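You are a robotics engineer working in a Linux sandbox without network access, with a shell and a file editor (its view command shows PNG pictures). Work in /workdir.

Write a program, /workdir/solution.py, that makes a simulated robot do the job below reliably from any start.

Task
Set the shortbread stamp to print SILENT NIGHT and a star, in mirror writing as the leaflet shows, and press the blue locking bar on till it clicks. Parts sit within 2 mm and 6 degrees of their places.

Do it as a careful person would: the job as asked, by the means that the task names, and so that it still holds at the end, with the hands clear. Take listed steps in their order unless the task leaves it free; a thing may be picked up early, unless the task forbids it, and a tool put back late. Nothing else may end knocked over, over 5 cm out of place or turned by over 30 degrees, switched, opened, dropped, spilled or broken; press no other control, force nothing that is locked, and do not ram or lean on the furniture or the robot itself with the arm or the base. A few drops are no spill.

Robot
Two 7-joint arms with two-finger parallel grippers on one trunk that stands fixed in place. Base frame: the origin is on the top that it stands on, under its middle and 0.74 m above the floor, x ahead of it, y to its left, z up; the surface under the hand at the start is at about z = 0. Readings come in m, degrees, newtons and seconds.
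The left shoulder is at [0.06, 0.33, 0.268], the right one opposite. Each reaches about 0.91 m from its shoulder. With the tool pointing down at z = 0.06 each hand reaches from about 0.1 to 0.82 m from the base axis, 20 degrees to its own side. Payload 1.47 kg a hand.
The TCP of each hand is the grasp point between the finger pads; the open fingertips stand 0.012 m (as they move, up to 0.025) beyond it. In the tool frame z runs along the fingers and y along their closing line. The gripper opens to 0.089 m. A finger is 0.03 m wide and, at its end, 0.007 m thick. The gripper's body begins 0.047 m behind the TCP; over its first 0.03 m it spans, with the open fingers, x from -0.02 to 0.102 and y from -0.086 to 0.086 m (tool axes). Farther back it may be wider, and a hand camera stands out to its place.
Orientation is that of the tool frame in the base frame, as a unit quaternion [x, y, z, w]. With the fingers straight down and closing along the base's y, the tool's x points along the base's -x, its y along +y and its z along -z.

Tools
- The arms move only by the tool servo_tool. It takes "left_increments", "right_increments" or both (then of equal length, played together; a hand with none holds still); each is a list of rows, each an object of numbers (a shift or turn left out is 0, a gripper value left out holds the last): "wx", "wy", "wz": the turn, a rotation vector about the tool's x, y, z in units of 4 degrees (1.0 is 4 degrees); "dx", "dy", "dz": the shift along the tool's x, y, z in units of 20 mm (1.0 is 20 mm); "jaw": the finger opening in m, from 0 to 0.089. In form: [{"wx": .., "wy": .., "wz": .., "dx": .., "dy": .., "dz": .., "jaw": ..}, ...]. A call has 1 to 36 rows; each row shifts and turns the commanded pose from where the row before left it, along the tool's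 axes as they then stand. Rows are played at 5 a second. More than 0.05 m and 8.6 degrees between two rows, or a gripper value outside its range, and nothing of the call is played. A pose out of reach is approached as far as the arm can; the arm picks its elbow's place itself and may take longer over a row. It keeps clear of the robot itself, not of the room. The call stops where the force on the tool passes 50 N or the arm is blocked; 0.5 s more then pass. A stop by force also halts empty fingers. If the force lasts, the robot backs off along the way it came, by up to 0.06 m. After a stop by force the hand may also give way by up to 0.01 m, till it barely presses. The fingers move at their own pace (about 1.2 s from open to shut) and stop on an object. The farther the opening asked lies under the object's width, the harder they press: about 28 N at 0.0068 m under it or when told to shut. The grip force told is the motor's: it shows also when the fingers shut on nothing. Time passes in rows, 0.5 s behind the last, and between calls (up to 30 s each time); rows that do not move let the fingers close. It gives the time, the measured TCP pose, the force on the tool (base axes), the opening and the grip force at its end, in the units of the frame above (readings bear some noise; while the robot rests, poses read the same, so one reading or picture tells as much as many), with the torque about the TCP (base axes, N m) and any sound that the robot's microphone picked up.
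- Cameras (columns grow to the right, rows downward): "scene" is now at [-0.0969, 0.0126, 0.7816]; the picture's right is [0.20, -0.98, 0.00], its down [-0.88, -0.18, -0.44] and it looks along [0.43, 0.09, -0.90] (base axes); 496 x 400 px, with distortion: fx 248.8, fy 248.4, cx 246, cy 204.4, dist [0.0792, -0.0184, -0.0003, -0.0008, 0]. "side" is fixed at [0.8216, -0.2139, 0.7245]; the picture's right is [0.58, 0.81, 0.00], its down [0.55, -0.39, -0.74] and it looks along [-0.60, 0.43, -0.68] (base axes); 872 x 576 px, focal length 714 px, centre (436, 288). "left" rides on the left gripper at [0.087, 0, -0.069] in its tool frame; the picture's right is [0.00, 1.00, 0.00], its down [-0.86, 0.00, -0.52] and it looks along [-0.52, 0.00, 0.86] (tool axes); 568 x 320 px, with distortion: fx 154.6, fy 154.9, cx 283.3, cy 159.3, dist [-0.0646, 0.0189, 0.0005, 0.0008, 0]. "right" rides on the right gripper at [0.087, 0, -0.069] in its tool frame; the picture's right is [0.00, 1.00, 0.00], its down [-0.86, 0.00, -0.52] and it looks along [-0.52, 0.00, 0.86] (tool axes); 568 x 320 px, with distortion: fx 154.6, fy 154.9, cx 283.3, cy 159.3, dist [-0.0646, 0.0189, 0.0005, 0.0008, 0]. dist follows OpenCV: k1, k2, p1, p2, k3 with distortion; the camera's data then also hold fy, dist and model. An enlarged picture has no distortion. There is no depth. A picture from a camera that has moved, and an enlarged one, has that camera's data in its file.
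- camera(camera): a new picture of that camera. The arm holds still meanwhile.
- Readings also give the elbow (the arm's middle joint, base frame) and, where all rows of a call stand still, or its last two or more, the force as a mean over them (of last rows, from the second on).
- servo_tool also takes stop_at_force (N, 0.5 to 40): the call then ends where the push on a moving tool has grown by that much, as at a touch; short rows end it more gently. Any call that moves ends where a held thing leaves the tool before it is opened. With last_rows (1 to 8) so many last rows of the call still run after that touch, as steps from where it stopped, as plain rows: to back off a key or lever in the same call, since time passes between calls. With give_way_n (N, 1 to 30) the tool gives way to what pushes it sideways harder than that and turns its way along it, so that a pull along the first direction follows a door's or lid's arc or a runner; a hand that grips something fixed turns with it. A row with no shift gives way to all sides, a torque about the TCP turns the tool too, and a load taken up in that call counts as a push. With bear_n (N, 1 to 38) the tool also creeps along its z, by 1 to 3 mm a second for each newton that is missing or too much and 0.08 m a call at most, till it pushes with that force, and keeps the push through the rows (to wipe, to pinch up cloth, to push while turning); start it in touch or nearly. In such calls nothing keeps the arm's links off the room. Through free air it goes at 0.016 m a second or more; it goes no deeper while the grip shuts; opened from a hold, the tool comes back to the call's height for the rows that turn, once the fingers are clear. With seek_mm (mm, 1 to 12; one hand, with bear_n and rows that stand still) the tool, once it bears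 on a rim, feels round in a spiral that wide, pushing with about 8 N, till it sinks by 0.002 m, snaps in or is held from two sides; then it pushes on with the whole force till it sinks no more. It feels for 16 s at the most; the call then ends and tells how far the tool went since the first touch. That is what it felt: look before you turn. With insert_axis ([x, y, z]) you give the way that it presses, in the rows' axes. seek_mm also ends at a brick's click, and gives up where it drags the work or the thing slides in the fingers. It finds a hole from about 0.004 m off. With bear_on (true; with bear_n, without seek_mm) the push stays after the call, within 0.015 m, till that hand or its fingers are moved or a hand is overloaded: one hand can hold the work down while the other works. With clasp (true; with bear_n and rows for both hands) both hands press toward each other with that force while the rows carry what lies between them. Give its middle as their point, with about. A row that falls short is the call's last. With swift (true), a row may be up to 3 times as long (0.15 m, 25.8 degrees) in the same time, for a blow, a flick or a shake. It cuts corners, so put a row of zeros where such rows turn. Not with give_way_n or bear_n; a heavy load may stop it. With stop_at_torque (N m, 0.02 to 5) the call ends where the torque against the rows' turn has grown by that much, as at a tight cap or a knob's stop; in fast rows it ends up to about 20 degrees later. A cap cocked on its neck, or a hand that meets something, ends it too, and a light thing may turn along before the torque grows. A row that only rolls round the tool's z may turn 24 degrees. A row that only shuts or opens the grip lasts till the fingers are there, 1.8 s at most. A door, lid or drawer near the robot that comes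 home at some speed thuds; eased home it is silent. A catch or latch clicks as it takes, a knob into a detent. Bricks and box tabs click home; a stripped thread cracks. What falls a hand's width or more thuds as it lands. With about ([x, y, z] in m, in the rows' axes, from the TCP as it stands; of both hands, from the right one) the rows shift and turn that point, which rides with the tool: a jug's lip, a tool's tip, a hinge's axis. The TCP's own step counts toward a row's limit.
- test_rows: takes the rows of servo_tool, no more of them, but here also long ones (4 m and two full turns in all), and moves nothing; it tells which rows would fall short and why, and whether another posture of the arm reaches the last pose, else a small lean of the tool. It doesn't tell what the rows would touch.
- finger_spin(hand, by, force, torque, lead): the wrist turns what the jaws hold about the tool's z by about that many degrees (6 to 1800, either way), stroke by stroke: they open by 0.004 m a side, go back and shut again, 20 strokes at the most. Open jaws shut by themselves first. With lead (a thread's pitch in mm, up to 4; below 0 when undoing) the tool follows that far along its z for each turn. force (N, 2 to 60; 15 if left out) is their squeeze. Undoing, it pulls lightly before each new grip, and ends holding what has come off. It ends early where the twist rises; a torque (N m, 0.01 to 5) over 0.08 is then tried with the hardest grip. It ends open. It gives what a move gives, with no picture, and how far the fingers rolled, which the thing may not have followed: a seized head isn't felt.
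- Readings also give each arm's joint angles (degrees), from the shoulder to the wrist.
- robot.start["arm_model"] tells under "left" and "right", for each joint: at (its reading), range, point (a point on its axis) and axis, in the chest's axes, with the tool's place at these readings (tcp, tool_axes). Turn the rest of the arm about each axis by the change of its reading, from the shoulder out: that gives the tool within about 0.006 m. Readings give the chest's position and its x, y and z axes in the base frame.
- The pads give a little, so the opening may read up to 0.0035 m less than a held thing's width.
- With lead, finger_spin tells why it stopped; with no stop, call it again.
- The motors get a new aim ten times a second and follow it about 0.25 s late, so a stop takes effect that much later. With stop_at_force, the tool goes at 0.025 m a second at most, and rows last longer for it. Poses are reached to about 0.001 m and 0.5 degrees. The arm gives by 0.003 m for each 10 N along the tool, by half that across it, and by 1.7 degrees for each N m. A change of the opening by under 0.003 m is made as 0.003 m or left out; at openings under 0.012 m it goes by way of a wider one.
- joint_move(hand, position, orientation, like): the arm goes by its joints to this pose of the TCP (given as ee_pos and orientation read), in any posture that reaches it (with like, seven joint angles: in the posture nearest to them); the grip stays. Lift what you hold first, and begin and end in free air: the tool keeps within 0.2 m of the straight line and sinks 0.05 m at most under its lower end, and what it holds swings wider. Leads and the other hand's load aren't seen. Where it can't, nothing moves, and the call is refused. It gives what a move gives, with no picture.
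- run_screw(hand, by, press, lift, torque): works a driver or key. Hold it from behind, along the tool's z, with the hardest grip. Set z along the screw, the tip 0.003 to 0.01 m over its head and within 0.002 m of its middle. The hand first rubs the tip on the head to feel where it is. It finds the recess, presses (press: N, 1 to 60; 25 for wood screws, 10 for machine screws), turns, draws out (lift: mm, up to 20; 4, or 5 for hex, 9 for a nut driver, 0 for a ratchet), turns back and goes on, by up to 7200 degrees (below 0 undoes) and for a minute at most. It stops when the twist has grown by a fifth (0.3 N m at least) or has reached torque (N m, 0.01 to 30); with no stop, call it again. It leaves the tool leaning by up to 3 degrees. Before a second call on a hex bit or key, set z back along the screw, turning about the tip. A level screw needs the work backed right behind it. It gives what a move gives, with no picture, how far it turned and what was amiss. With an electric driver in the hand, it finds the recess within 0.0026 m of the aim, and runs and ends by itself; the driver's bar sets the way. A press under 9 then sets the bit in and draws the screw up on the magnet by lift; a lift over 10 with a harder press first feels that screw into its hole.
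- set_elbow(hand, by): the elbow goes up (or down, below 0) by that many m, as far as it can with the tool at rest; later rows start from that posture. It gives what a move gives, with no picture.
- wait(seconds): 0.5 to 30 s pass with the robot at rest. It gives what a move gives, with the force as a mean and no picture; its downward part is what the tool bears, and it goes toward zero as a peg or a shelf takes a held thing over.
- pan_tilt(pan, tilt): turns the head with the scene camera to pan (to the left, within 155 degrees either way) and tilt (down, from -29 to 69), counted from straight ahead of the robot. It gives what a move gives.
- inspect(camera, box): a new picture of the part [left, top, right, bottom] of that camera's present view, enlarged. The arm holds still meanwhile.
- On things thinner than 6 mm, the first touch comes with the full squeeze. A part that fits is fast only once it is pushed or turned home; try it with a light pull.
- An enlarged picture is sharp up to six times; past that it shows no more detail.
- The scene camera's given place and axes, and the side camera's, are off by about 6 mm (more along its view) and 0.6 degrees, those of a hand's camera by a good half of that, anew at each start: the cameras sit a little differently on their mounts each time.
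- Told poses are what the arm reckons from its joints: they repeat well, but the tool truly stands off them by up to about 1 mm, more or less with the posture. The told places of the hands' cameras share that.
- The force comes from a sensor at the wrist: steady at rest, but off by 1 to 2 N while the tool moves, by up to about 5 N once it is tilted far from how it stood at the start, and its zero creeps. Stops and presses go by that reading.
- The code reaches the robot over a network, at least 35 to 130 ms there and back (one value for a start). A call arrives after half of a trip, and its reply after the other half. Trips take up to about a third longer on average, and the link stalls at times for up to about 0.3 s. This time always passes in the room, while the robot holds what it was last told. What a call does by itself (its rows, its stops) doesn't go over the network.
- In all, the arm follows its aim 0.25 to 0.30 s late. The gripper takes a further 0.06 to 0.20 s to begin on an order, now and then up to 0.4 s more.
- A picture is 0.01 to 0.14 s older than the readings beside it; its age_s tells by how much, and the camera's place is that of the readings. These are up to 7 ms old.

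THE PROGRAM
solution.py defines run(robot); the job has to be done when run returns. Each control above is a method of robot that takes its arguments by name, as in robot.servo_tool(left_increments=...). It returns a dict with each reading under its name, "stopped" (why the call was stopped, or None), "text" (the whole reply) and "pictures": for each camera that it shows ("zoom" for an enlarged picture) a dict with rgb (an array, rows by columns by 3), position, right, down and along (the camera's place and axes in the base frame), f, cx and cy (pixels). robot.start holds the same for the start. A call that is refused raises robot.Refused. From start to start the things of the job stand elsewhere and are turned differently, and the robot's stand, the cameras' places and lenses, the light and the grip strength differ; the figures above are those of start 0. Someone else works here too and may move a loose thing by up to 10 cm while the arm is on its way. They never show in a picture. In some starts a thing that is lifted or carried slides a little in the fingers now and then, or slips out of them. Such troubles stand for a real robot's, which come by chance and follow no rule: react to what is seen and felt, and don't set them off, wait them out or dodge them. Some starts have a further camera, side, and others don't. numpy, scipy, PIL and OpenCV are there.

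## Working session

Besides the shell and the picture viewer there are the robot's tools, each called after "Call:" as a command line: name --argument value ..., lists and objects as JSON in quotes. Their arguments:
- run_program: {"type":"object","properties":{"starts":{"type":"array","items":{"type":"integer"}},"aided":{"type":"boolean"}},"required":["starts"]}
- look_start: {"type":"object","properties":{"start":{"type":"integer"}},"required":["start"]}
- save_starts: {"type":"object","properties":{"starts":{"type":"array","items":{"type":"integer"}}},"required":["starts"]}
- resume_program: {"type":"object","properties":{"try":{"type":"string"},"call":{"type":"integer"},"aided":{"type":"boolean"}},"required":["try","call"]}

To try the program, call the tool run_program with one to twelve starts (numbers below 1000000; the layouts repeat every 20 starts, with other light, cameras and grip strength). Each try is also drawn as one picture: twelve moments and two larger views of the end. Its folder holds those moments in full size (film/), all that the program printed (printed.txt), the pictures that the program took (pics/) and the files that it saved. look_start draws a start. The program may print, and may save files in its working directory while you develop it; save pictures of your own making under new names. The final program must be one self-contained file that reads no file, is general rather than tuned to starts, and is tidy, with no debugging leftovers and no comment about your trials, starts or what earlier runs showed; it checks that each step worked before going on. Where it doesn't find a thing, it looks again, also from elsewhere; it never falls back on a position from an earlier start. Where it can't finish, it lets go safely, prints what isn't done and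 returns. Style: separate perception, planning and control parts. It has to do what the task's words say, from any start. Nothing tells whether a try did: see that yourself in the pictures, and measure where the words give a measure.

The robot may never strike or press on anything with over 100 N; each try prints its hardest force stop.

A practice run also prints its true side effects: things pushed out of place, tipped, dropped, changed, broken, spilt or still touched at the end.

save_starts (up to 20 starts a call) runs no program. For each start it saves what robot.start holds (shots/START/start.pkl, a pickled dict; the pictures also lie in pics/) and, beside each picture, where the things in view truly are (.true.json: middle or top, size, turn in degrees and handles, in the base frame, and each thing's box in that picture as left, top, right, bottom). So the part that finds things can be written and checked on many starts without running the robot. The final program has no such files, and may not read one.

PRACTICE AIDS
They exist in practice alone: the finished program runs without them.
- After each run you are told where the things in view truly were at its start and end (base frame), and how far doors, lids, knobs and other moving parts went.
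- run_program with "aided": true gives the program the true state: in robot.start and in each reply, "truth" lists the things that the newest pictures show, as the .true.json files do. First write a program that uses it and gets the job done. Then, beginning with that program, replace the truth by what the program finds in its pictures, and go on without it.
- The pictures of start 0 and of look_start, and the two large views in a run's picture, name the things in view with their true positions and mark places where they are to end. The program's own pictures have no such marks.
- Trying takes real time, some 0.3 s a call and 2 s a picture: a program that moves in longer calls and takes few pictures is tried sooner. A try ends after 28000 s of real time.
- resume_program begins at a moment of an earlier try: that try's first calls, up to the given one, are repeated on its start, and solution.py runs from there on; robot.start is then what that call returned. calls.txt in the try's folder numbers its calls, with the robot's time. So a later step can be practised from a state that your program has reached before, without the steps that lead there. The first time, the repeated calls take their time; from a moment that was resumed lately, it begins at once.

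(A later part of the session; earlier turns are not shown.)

View /workdir/pics/m.png

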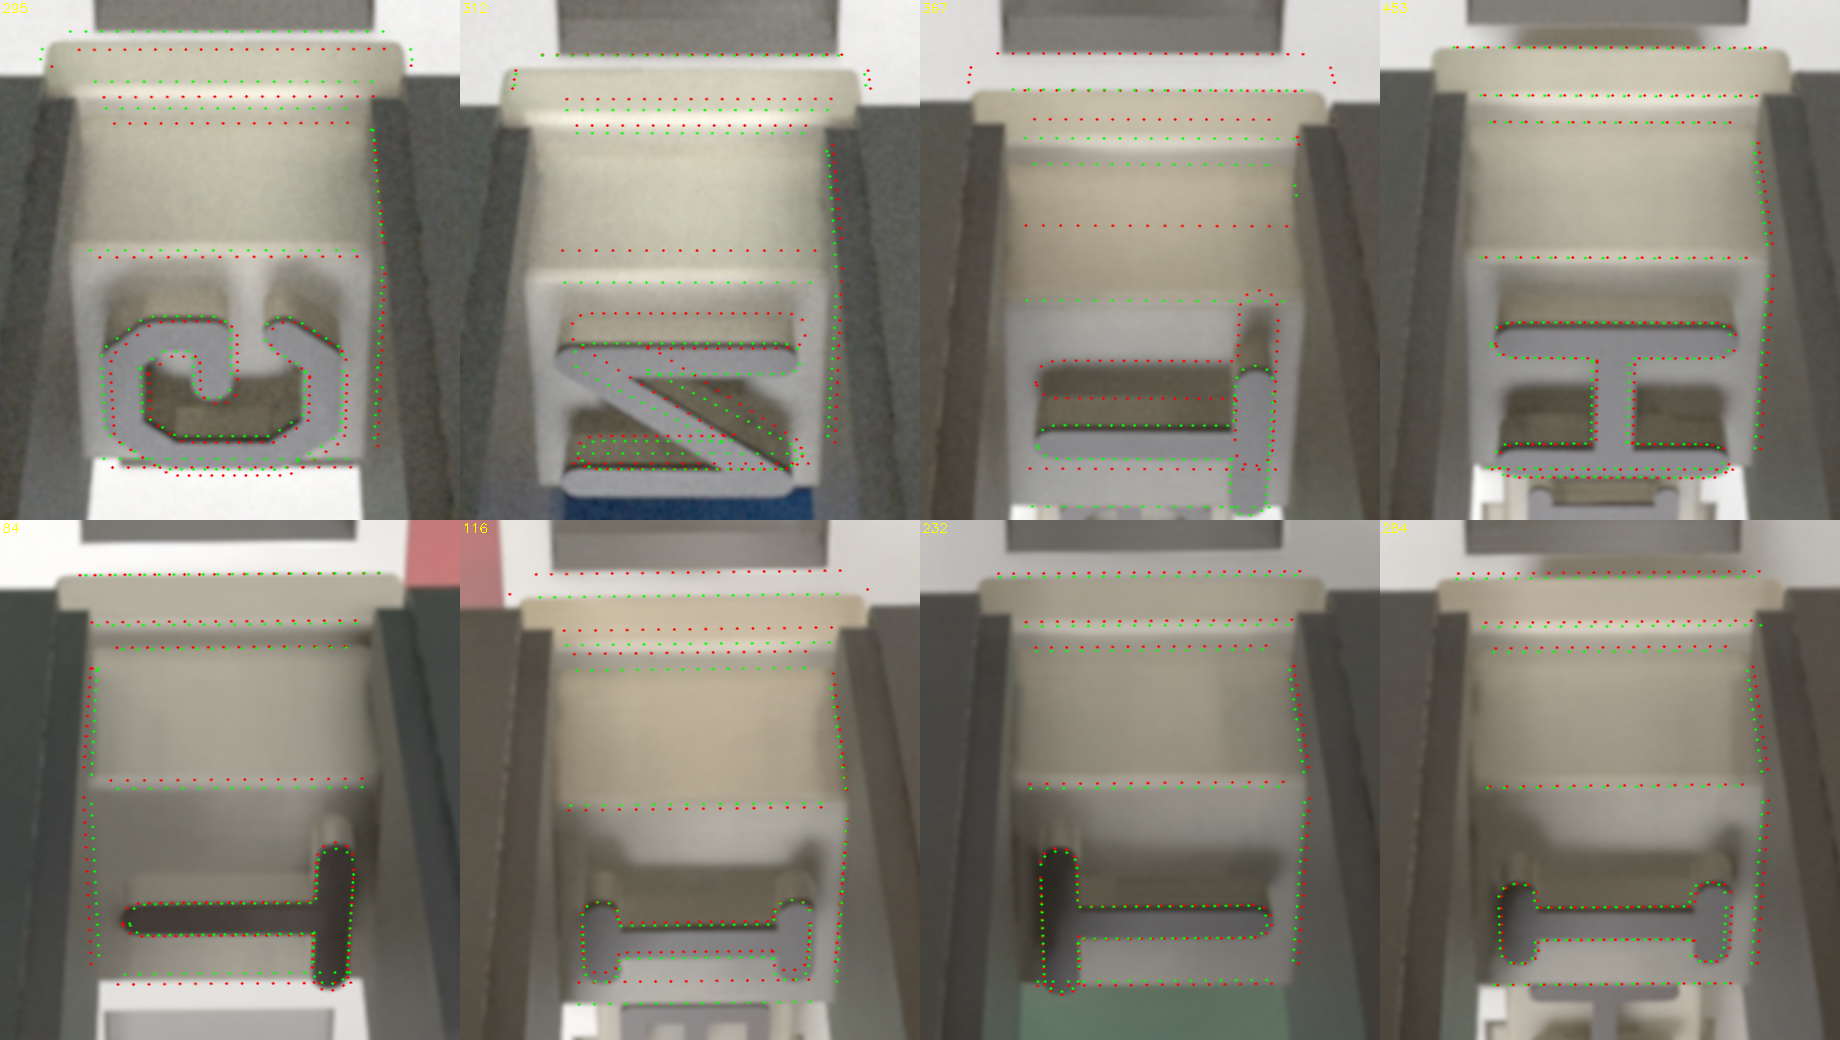

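```bash
cd /workdir && wc -l src/*.py && cat src/a_geometry.py src/b_robot.py src/c_parts.py
```

```text
  171 src/a_geometry.py
  120 src/b_robot.py
  246 src/c_parts.py
  206 src/d_perception.py
  435 src/e_finding.py
  329 src/f_planning.py
  255 src/g_control.py
  116 src/h_looking.py
  171 src/i_handling.py
  103 src/j_job.py
 2152 total
import copy
import functools
import heapq
import itertools
import re
from dataclasses import dataclass, field, replace

import cv2
import numpy as np
from scipy import sparse
from scipy.optimize import least_squares
from scipy.spatial.transform import Rotation

# =============================================================================
# Geometry
# =============================================================================

MM = 0.001
X, Y, Z = np.eye(3)


def frame(pos=(0, 0, 0), rotvec_deg=(0, 0, 0)):
    """A pose as a 4 x 4 matrix."""
    pose = np.eye(4)
    pose[:3, :3] = Rotation.from_rotvec(np.asarray(rotvec_deg, float), degrees=True).as_matrix()
    pose[:3, 3] = pos
    return pose


def turned(axis, degrees):
    return frame(rotvec_deg=axis * degrees)


def from_axes(x, y, z, pos):
    pose = np.eye(4)
    pose[:3] = np.column_stack([x, y, z, pos])
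    return pose


def inverse(pose):
    return np.linalg.inv(pose)


def apply(pose, points):
    return np.asarray(points) @ pose[:3, :3].T + pose[:3, 3]


def unit(v):
    return v / np.maximum(np.linalg.norm(v, axis=-1, keepdims=True), 1e-12)


def rotvec(pose):
    """The turn of a pose as a rotation vector in degrees."""
    return Rotation.from_matrix(pose[:3, :3]).as_rotvec(degrees=True)


def wrap(degrees):
    return (degrees + 180.0) % 360.0 - 180.0


def tilt_of(pose):
    """Degrees between a pose's z axis and straight up."""
    return float(np.degrees(np.arccos(np.clip(pose[2, 2], -1, 1))))


def heading_of(pose):
    return float(np.degrees(np.arctan2(pose[1, 0], pose[0, 0])))


def distance(a, b):
    return float(np.linalg.norm(a[:3, 3] - b[:3, 3]))


def is_near(point, others, reach):
    return any(np.linalg.norm(point - other) < reach for other in others)


def angle_between(a, b):
    return float(np.linalg.norm(rotvec(inverse(a) @ b)))


def shifted(pose, by):
    return frame(by) @ pose


def swing(a, b):
    """The shortest turn that takes direction a to direction b."""
    axis = np.cross(a, b)
    return turned(unit(axis), np.degrees(np.arctan2(np.linalg.norm(axis), a @ b)))


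def levelled(pose, z):
    """The upright pose at height z with this pose's place and heading."""
    return frame([*pose[:2, 3], z]) @ turned(Z, heading_of(pose))


@dataclass
class Boxes:
    """Boxes, each with a pose at its middle and three half sizes."""
    poses: np.ndarray
    halves: np.ndarray

    @staticmethod
    def spanning(*corner_pairs):
        low, high = np.array(corner_pairs, float).reshape(-1, 2, 3).transpose(1, 0, 2)
        poses = np.tile(np.eye(4), (len(low), 1, 1))
        poses[:, :3, 3] = (low + high) / 2
        return Boxes(poses, np.abs(high - low) / 2)

    def __add__(self, other):
        return Boxes(np.concatenate([self.poses, other.poses]),
                     np.concatenate([self.halves, other.halves]))

    def at(self, pose):
        return Boxes(pose @ self.poses, self.halves)

    def grown(self, margin):
        return Boxes(self.poses, self.halves + margin)

    def corners(self):
        signs = np.array(list(itertools.product((-1, 1), repeat=3)))
        offsets = (signs * self.halves[:, None]) @ self.poses[:, :3, :3].transpose(0, 2, 1)
        return (offsets + self.poses[:, None, :3, 3]).reshape(-1, 3)

    def lowest(self):
        return self.corners()[:, 2].min()

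    def local(self, points):
        """Points (n, 3) in the axes of every box: (boxes, n, 3)."""
        return (points[None] - self.poses[:, None, :3, 3]) @ self.poses[:, :3, :3]

    def distance_to(self, points):
        """Signed distance from each point to the nearest box."""
        over = np.abs(self.local(points)) - self.halves[:, None]
        outside = np.linalg.norm(np.maximum(over, 0), axis=2)
        return (outside + np.minimum(over.max(axis=2), 0)).min(axis=0, initial=np.inf)

    def hide(self, eye, points):
        """Which points are hidden from the eye by a box."""
        start = self.local(eye[None])
        along = self.local(points) - start
        along[np.abs(along) < 1e-12] = 1e-12
        a, b = (-self.halves[:, None] - start) / along, (self.halves[:, None] - start) / along
        enter, leave = np.minimum(a, b).max(axis=2), np.maximum(a, b).min(axis=2)
        return ((enter < leave) & (enter < 1) & (leave > 0)).any(axis=0)

    def gap_to(self, other, enough=0.05):
        """A lower bound on the gap between two sets of boxes (negative: overlap)."""
        offset = other.poses[None, :, :3, 3] - self.poses[:, None, :3, 3]
        reach = (np.linalg.norm(self.halves, axis=1)[:, None]
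                 + np.linalg.norm(other.halves, axis=1)[None])
        i, j = np.nonzero(np.linalg.norm(offset, axis=2) - reach < enough)
        if not len(i):
            return enough
        a, b = self.poses[i, :3, :3], other.poses[j, :3, :3]
        rows_a, rows_b = a.transpose(0, 2, 1), b.transpose(0, 2, 1)
        crossed = unit(np.cross(rows_a[:, :, None], rows_b[:, None]).reshape(-1, 9, 3))
        axes = np.concatenate([rows_a, rows_b, crossed], axis=1)
        gaps = (np.abs(axes @ offset[i, j][:, :, None])
                - np.abs(axes @ a) @ self.halves[i][:, :, None]
                - np.abs(axes @ b) @ other.halves[j][:, :, None])[:, :, 0]
        gaps[np.linalg.norm(axes, axis=2) < 0.5] = -np.inf
        return min(enough, float(gaps.max(axis=1).min()))


NO_BOXES = Boxes.spanning()


def block(width, depth, low, high):
    """The corner pair of a box that is centred on the z axis; sizes in mm."""
    return np.array([[-width / 2, -depth / 2, low], [width / 2, depth / 2, high]]) * MM


# =============================================================================
# The robot's shape
# =============================================================================

TOOL_DOWN = turned(Y, 180)
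CAMERA_IN_TOOL = frame((0.087, 0, -0.069)) @ turned(Y, -31.14) @ turned(Z, 90)
FINGER_HALF_WIDTH = 0.015
MOST_LEAN_BACK, MOST_WRIST_ROLL = 50, 165
HEAD_POST = np.array([[0.012 - 0.1 * z, 0, z, 0.05 if z < 0.1 else 0.035]
                      for z in np.arange(0.02, 0.8, 0.04)])
ROBOT_FEET = Boxes.spanning(block(100, 100, 0, 50) + 0.01 * X,
                            *[block(width, width, 0, height) + (0.06, y, 0)
                              for y in (-0.33, 0.33) for width, height in ((124, 15), (100, 200))])


def finger_reach(gap):
    """How far the fingertips stand beyond the TCP at this opening."""
    return float(np.interp(gap, [0, 0.019, 0.03, 0.04, 0.06, 0.075, 0.089],
                           [0.0244, 0.0252, 0.0249, 0.0242, 0.0213, 0.0175, 0.0123]))


def finger_boxes(gap):
    tip, inner, w = finger_reach(gap), gap / 2, FINGER_HALF_WIDTH
    pairs = []
    for s in (-1, 1):
        pairs += [((-w, s * inner, tip - 0.04), (w, s * (inner + 0.007), tip)),
                  ((-0.008, s * inner, tip - 0.04), (0.008, s * (inner + 0.018), tip - 0.02)),
                  ((-0.016, s * inner, tip - 0.06), (0.016, s * (inner + 0.024), tip - 0.034))]
    return Boxes.spanning(*pairs)


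def body_boxes(gap):
    """The gripper's body, its knuckles and the camera on its stalk."""
    knuckle = 0.058 + 0.32 * gap
    body = Boxes.spanning(((-0.02, -0.052, -0.085), (0.02, 0.052, -0.047)),
                          ((-0.008, -knuckle, -0.075), (0.008, knuckle, -0.035)),
                          ((-0.035, -0.05, -0.15), (0.035, 0.05, -0.085)),
                          ((-0.058, -0.018, -0.125), (-0.02, 0.018, -0.078)))
    camera = Boxes.spanning(((-0.016, -0.016, -0.032), (0.016, 0.016, 0)),
                            ((-0.006, 0, -0.028), (0.006, 0.08, -0.012)))
    return body + camera.at(CAMERA_IN_TOOL)


class Chain:
    """Kinematics of one arm. Joint angles come in rows of seven, in degrees."""

    def __init__(self, model, chest):
        self.zero = np.array(model["at"], float)
        self.limits = np.array(model["range"], float)
        self.points = apply(chest, model["point"])
        self.axes = unit(np.array(model["axis"], float) @ chest[:3, :3].T)
        self.tool = chest @ from_axes(*np.array(model["tool_axes"], float), model["tcp"])
        self.shoulder = self.points[0]
        self.column = np.array([[*self.shoulder[:2], z, r] for z, r in
                                ((0.0, 0.065), (0.05, 0.05), (0.1, 0.05), (0.15, 0.05),
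                                 (0.2, 0.06), (0.268, 0.075))])
        self.link_balls = self._cover_links()

    def _cover_links(self):
        """(link, centre, radius) of balls that cover the arm from the shoulder out."""
        shoulder, _, upper, elbow, wrist, _, flange = self.points
        bend = wrist + self.axes[4] * ((elbow - wrist) @ self.axes[4]) * 0.65
        knee = flange - self.tool[:3, 2] * 0.085
        runs = ((1, shoulder, upper, 5, 0.06), (2, upper, elbow, 2, 0.07),
                (3, elbow, bend, 3, 0.065), (4, bend, wrist, 5, 0.048),
                (4, wrist - 0.035 * self.axes[5], wrist + 0.035 * self.axes[5], 2, 0.052),
                (5, knee, flange, 3, 0.045))
        return [(link, centre, radius) for link, a, b, count, radius in runs
                for centre in np.linspace(a, b, count)]

    def link_motions(self, joints):
        angles = np.radians(joints - self.zero)
        motions = np.tile(np.eye(4), (len(joints), 7, 1, 1))
        turns = Rotation.from_rotvec((angles[:, :, None] * self.axes).reshape(-1, 3))
        motions[:, :, :3, :3] = turns.as_matrix().reshape(-1, 7, 3, 3)
        motions[:, :, :3, 3] = self.points - (motions[:, :, :3, :3] @ self.points[:, :, None])[..., 0]
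        for k in range(1, 7):
            motions[:, k] = motions[:, k - 1] @ motions[:, k]
        return motions

    def tools(self, joints):
        return self.link_motions(joints)[:, 6] @ self.tool

    def balls(self, joints):
        """Balls (postures, n, 4) that cover the arm: centre and radius."""
        motions = self.link_motions(joints)
        return np.stack([np.column_stack([motions[:, link, :3, :3] @ centre + motions[:, link, :3, 3],
                                          np.full(len(joints), radius)])
                         for link, centre, radius in self.link_balls], axis=1)

    def postures(self, targets):
        """Elbow-up joint angles for tool poses, and whether each pose is reached."""
        targets = np.asarray(targets)
        outward = targets[:, :3, 3] - 0.24 * targets[:, :3, 2] - self.shoulder
        azimuth = np.degrees(np.arctan2(outward[:, 1], outward[:, 0]))
        camera_side = np.degrees(np.arctan2(-targets[:, 0, 1], targets[:, 1, 1])) + 180
        sense = np.sign(self.axes[0, 2])
        joints = np.tile([0.0, -5, 0, 135, 0, 50, 0], (len(targets), 1))
        joints[:, 0] = sense * azimuth
        joints[:, 6] = sense * wrap(azimuth - camera_side)
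        free = [0, 1, 3, 4, 5, 6]
        for _ in range(25):
            motions = self.link_motions(joints)
            tools = motions[:, 6] @ self.tool
            turn = Rotation.from_matrix(targets[:, :3, :3] @ tools[:, :3, :3].transpose(0, 2, 1))
            error = np.hstack([targets[:, :3, 3] - tools[:, :3, 3], 0.3 * turn.as_rotvec()])
            if np.abs(error).max() < 0.0005:
                break
            axes = (motions[:, :, :3, :3] @ self.axes[:, :, None])[..., 0]
            points = (motions[:, :, :3, :3] @ self.points[:, :, None])[..., 0] + motions[:, :, :3, 3]
            jac = np.concatenate([np.cross(axes, tools[:, None, :3, 3] - points), 0.3 * axes], 2)[:, free]
            step = np.linalg.solve(jac @ jac.transpose(0, 2, 1) + 2e-4 * np.eye(6), jac @ error[:, :, None])
            step = np.degrees(step[..., 0])
            joints[:, free] += step / np.maximum(1, np.abs(step).max(axis=1, keepdims=True) / 25)
            joints[:, :6] = np.clip(joints[:, :6], self.limits[:6, 0] + 4, self.limits[:6, 1] - 4)
        joints[:, 6] = wrap(joints[:, 6])
        natural = (joints[:, 1] > -MOST_LEAN_BACK) & (np.abs(joints[:, 6]) < MOST_WRIST_ROLL)
        return joints, natural & (np.abs(error).max(axis=1) < 0.002)


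# =============================================================================
# The parts: sizes, letters and the edges that they show
# =============================================================================

BOARD_TOP, PLATE_TOP = 0.010, 0.025
LINES = ("SILENT", "NIGHT*")
POCKET_PITCH, ROW_OFFSET, POCKET_DEPTH = 0.028, 0.036, 0.005
PEG_OFFSET, PEG_HEIGHT = 0.065, 0.012
HALF_TURN_ALIKE = "HINOS*"

# Centre lines of the letters in mm, in mirror writing as they are seen on the tiles.
STROKES = {
    "E": [[(-4.65, 5.9), (4.65, 5.9), (4.65, -5.9), (-4.65, -5.9)], [(4.65, 0), (-2.7, 0)]],
    "G": [[(-4.9, 3.55), (-2.9, 5.9), (2.45, 5.9), (4.9, 3.25), (4.9, -3.25), (2.45, -5.9),
           (-2.9, -5.9), (-4.9, -3.85), (-4.9, -0.6), (-1.1, -0.6)]],
    "H": [[(-4.9, 5.9), (-4.9, -5.9)], [(4.9, 5.9), (4.9, -5.9)], [(-4.9, 0), (4.9, 0)]],
    "I": [[(0, 5.9), (0, -5.9)], [(-2.1, 5.9), (2.1, 5.9)], [(-2.1, -5.9), (2.1, -5.9)]],
    "J": [[(-4.25, 5.9), (-4.25, -3.0), (-1.85, -5.9), (2.05, -5.9), (4.2, -3.4)]],
    "L": [[(4.65, 5.9), (4.65, -5.9), (-4.65, -5.9)]],
    "N": [[(-4.9, 5.9), (-4.9, -5.9), (4.9, 5.9), (4.9, -5.9)]],
    "O": [[(-4.9, 3.25), (-2.45, 5.9), (2.45, 5.9), (4.9, 3.25), (4.9, -3.25), (2.45, -5.9),
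           (-2.45, -5.9), (-4.9, -3.25), (-4.9, 3.25)]],
    "S": [[(-4.9, 3.65), (-2.9, 5.9), (2.9, 5.9), (4.9, 3.9), (4.9, 2.15), (2.9, 0), (-2.9, 0),
           (-4.9, -2.15), (-4.9, -3.9), (-2.9, -5.9), (2.9, -5.9), (4.9, -3.65)]],
    "T": [[(-4.85, 5.9), (4.85, 5.9)], [(0, 5.9), (0, -5.9)]],
    "Y": [[(-4.9, 5.9), (0, 0), (4.9, 5.9)], [(0, 0), (0, -5.9)]],
}
LETTERS = [*STROKES, "*"]


@dataclass
class Outline:
    """Sample points on the edges that a part shows in a picture, in the part's axes.

    An edge lies between the faces `top` and `side`. A dark edge is darker away from `side`,
    and its colour runs down the side by `relief`; the others are rounded by `relief`.
    """
    points: np.ndarray
    top: np.ndarray
    side: np.ndarray
    dark: np.ndarray
    relief: np.ndarray

    def __add__(self, other):
        return Outline(*map(np.concatenate, zip(vars(self).values(), vars(other).values())))

    def __getitem__(self, keep):
        return Outline(*(values[keep] for values in vars(self).values()))

    def moved(self, by):
        return replace(self, points=self.points + by)


@dataclass
class Shape:
    """A part's edges and the boxes that it fills."""
    outline: Outline
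    solid: Boxes


def joined(items):
    first, *rest = items
    return sum(rest, first)


def edge(a, b, top, side, step, dark=False, relief=0.0, trim=1.2 * MM):
    length = np.linalg.norm(b - a)
    count = max(1, int(round((length - 2 * trim) / step)))
    part = (trim + (np.arange(count) + 0.5) / count * (length - 2 * trim)) / length
    ones = np.ones(count)
    return Outline(a + np.outer(part, b - a), np.outer(ones, top), np.outer(ones, side),
                   np.full(count, dark), relief * ones)


def rim(corners, level, step, **style):
    """The four level edges of a box at its low (0) or high (1) end."""
    (x0, y0, _), (x1, y1, _) = corners
    z = corners[level][2]
    ring = np.array([(x0, y0, z), (x1, y0, z), (x1, y1, z), (x0, y1, z)])
    return joined([edge(ring[k], ring[(k + 1) % 4], Z if level else -Z, side, step, **style)
                   for k, side in enumerate((-Y, X, Y, -X))])


def uprights(corners, step, **style):
    return joined([edge(np.array([corners[i][0], corners[j][1], corners[0][2]]),
                        np.array([corners[i][0], corners[j][1], corners[1][2]]),
                        X * (2 * i - 1), Y * (2 * j - 1), step, **style)
                   for i in (0, 1) for j in (0, 1)])


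FLANGE, BODY = block(21.9, 23.9, 0, 5.7), block(17.6, 18.6, 5.7, 18.9)
LETTER_LEVEL, LETTER_CAP, TILE_MIDDLE = 21.95 * MM, 0.6 * MM, 10 * MM * Z
LYING_TILT = 101
TILE_SOLID = Boxes.spanning(FLANGE, BODY, block(12, 14, 18.9, 22))


def stepped(base, top, step, relief, **base_style):
    """The shape of a small box that stands on a wide one."""
    edges = [rim(base, level, step, relief=relief, **base_style) for level in (0, 1)]
    edges += [uprights(base, step, relief=relief), uprights(top, step, relief=relief),
              rim(top[[0, 0]] * [(1, 1, 1), (-1, -1, 1)], 1, step), rim(top, 1, step, relief=relief)]
    return Shape(joined(edges), Boxes.spanning(base, top))


BLANK_TILE = stepped(FLANGE, BODY, MM, 0.45 * MM)


def letter_mask(letter):
    """A letter as a picture of 20 px a mm with its middle at (200, 200); rows go along y."""
    def pixels(points):
        return np.round((np.array(points) * 20 + 200) * 16).astype(np.int32)

    mask = np.zeros((401, 401), np.uint8)
    if letter == "*":
        angle, radius = np.arange(16) * np.pi / 8, np.tile([7.4, 4.0], 8)
        points = np.column_stack([radius * np.cos(angle), radius * np.sin(angle)])
        return cv2.fillPoly(mask, [pixels(points)], 255, shift=4)
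    return cv2.polylines(mask, [pixels(line) for line in STROKES[letter]], False, 255, 44, shift=4)


def letter_outline(letter):
    mask = letter_mask(letter)
    contours = cv2.findContours(mask, cv2.RETR_LIST, cv2.CHAIN_APPROX_NONE)[0]
    columns, rows = np.concatenate([contour[::14, 0] for contour in contours]).T
    down, right = np.gradient(cv2.GaussianBlur(mask.astype(np.float32), (0, 0), 3))
    ones = np.ones(len(rows))
    points = np.column_stack([(columns - 200) / 20 * MM, (rows - 200) / 20 * MM, LETTER_LEVEL * ones])
    outward = -unit(np.column_stack([right[rows, columns], down[rows, columns], 0 * ones]))
    return Outline(points, np.outer(ones, Z), outward, ones > 0, LETTER_CAP * ones)


LETTER_OUTLINES = {letter: letter_outline(letter) for letter in LETTERS}
TILE_SHAPES = {None: BLANK_TILE, **{letter: Shape(BLANK_TILE.outline + outline, BLANK_TILE.solid)
                                    for letter, outline in LETTER_OUTLINES.items()}}


@dataclass(frozen=True)
class Slot:
    """A pocket of the plate. The plate's y axis points to its red stripe, beside the top row."""
    row: int
    column: int

    @property
    def letter(self):
        return LINES[self.row][::-1][self.column]

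    @property
    def mouth(self):
        return np.array([(self.column - 2.5) * POCKET_PITCH, (1 - 2 * self.row) * ROW_OFFSET, 0])

    @property
    def seat(self):
        """The pose of a seated tile in the plate's axes."""
        return frame(self.mouth - POCKET_DEPTH * Z)

    @property
    def seats(self):
        """Every pose in which the tile prints right."""
        return [self.seat, self.seat @ turned(Z, 180)][:1 + (self.letter in HALF_TURN_ALIKE)]


SLOTS = [Slot(row, column) for row in range(2) for column in range(6)]
PEGS = [side * PEG_OFFSET * X for side in (-1, 1)]
STRIPE, STRIPE_MIDDLE = block(173.9, 5.85, 0, 0), 0.056 * Y
PLATE_BODY = block(189.9, 123.9, -15, 0)
PLATE_SOLID = Boxes.spanning(PLATE_BODY, *[block(7, 7, 0, PEG_HEIGHT / MM) + peg for peg in PEGS])


def plate_shape(filled=()):
    """The plate with the rims of its open pockets; the tiles in the others only hide things."""
    edges = [rim(PLATE_BODY, 1, 4 * MM, trim=7 * MM),
             rim(STRIPE + STRIPE_MIDDLE, 1, 3 * MM, dark=True)]
    edges += [rim(block(22.9, 24.85, 0, 0) + slot.mouth, 1, 3 * MM, dark=True)
              for slot in SLOTS if slot not in filled]
    return Shape(joined(edges), joined([PLATE_SOLID] + [TILE_SOLID.at(slot.seat) for slot in filled]))


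BLADE, HANDLE = block(163.8, 50.8, 0, 3.7), block(79.5, 11.5, 3.7, 13.4)
BAR = stepped(BLADE, HANDLE, 3 * MM, 0.4 * MM, trim=4 * MM)
BAR.outline += joined([rim(block(7.9, 7.9, 3.7, 3.7) + peg, 1, MM, dark=True) for peg in PEGS])
BAR_SEATS = [frame((FLANGE[1, 2] - POCKET_DEPTH) * Z) @ turned(Z, turn) for turn in (0, 180)]


@dataclass(eq=False)
class Tile:
    """A loose tile: the pose of the middle of its foot, and its letter if that can be seen."""
    pose: np.ndarray
    letter: str = None

    @property
    def middle(self):
        return apply(self.pose, TILE_MIDDLE)

    @property
    def upright(self):
        return tilt_of(self.pose) < 1


TABLE = Boxes.spanning(((-1, -1, -0.1), (1, 1, 0)))
OVERHEAD_SHELF = Boxes.spanning(((0.455, -1, 0.615), (1, 1, 1.3)))
BACK_OF_THE_TABLE = Boxes.spanning(((0.65, -1, 0), (1, 1, 1.3)))
BEYOND_THE_WORK = Boxes.spanning(((0.44, -1, 0), (1, 1, 0.17)), ((0.55, -1, 0), (1, 1, 0.28)))


@dataclass
class Scene:
    """What is known about the things on the table."""
    plate: np.ndarray = None
    bar: np.ndarray = None
    board: Boxes = field(default_factory=Boxes.spanning)
    leaflet: Boxes = field(default_factory=lambda: BEYOND_THE_WORK)
    clutter: Boxes = field(default_factory=Boxes.spanning)
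    tiles: list = field(default_factory=list)
    filled: set = field(default_factory=set)
    locked: bool = False

    def open_slots(self):
        return [slot for slot in SLOTS if slot not in self.filled]

    def is_clear(self, slot, but):
        """Whether no other loose tile lies in the way of this slot."""
        shaft = Boxes.spanning(block(24, 26, 0, 45)).at(self.plate @ slot.seat)
        return all(shaft.gap_to(TILE_SOLID.at(tile.pose)) > 0 for tile in self.tiles if tile is not but)

    def stamp(self):
        return plate_shape(self.filled).solid.at(self.plate)

    def standing(self, but=None):
        """All that stands on the table or the board, but for one tile or the bar."""
        solids = [OVERHEAD_SHELF, BACK_OF_THE_TABLE, self.leaflet, self.clutter]
        solids += [TILE_SOLID.at(tile.pose) for tile in self.tiles if tile is not but]
        solids += [] if self.plate is None else [self.stamp()]
        solids += [] if self.bar is None or self.bar is but else [BAR.solid.at(self.bar)]
        return joined(solids)

    def solids(self, but=None):
        return TABLE + self.board + self.standing(but)

    def level_under(self, point):
        """The height of the surface that bears a thing whose middle is at this point."""
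        for solid, top in ((Boxes.spanning(PLATE_BODY).at(self.plate), PLATE_TOP), (self.board, BOARD_TOP)):
            if solid.distance_to(np.array([[*point[:2], top]]))[0] < 1.5 * MM:
                return top
        return 0.0
```

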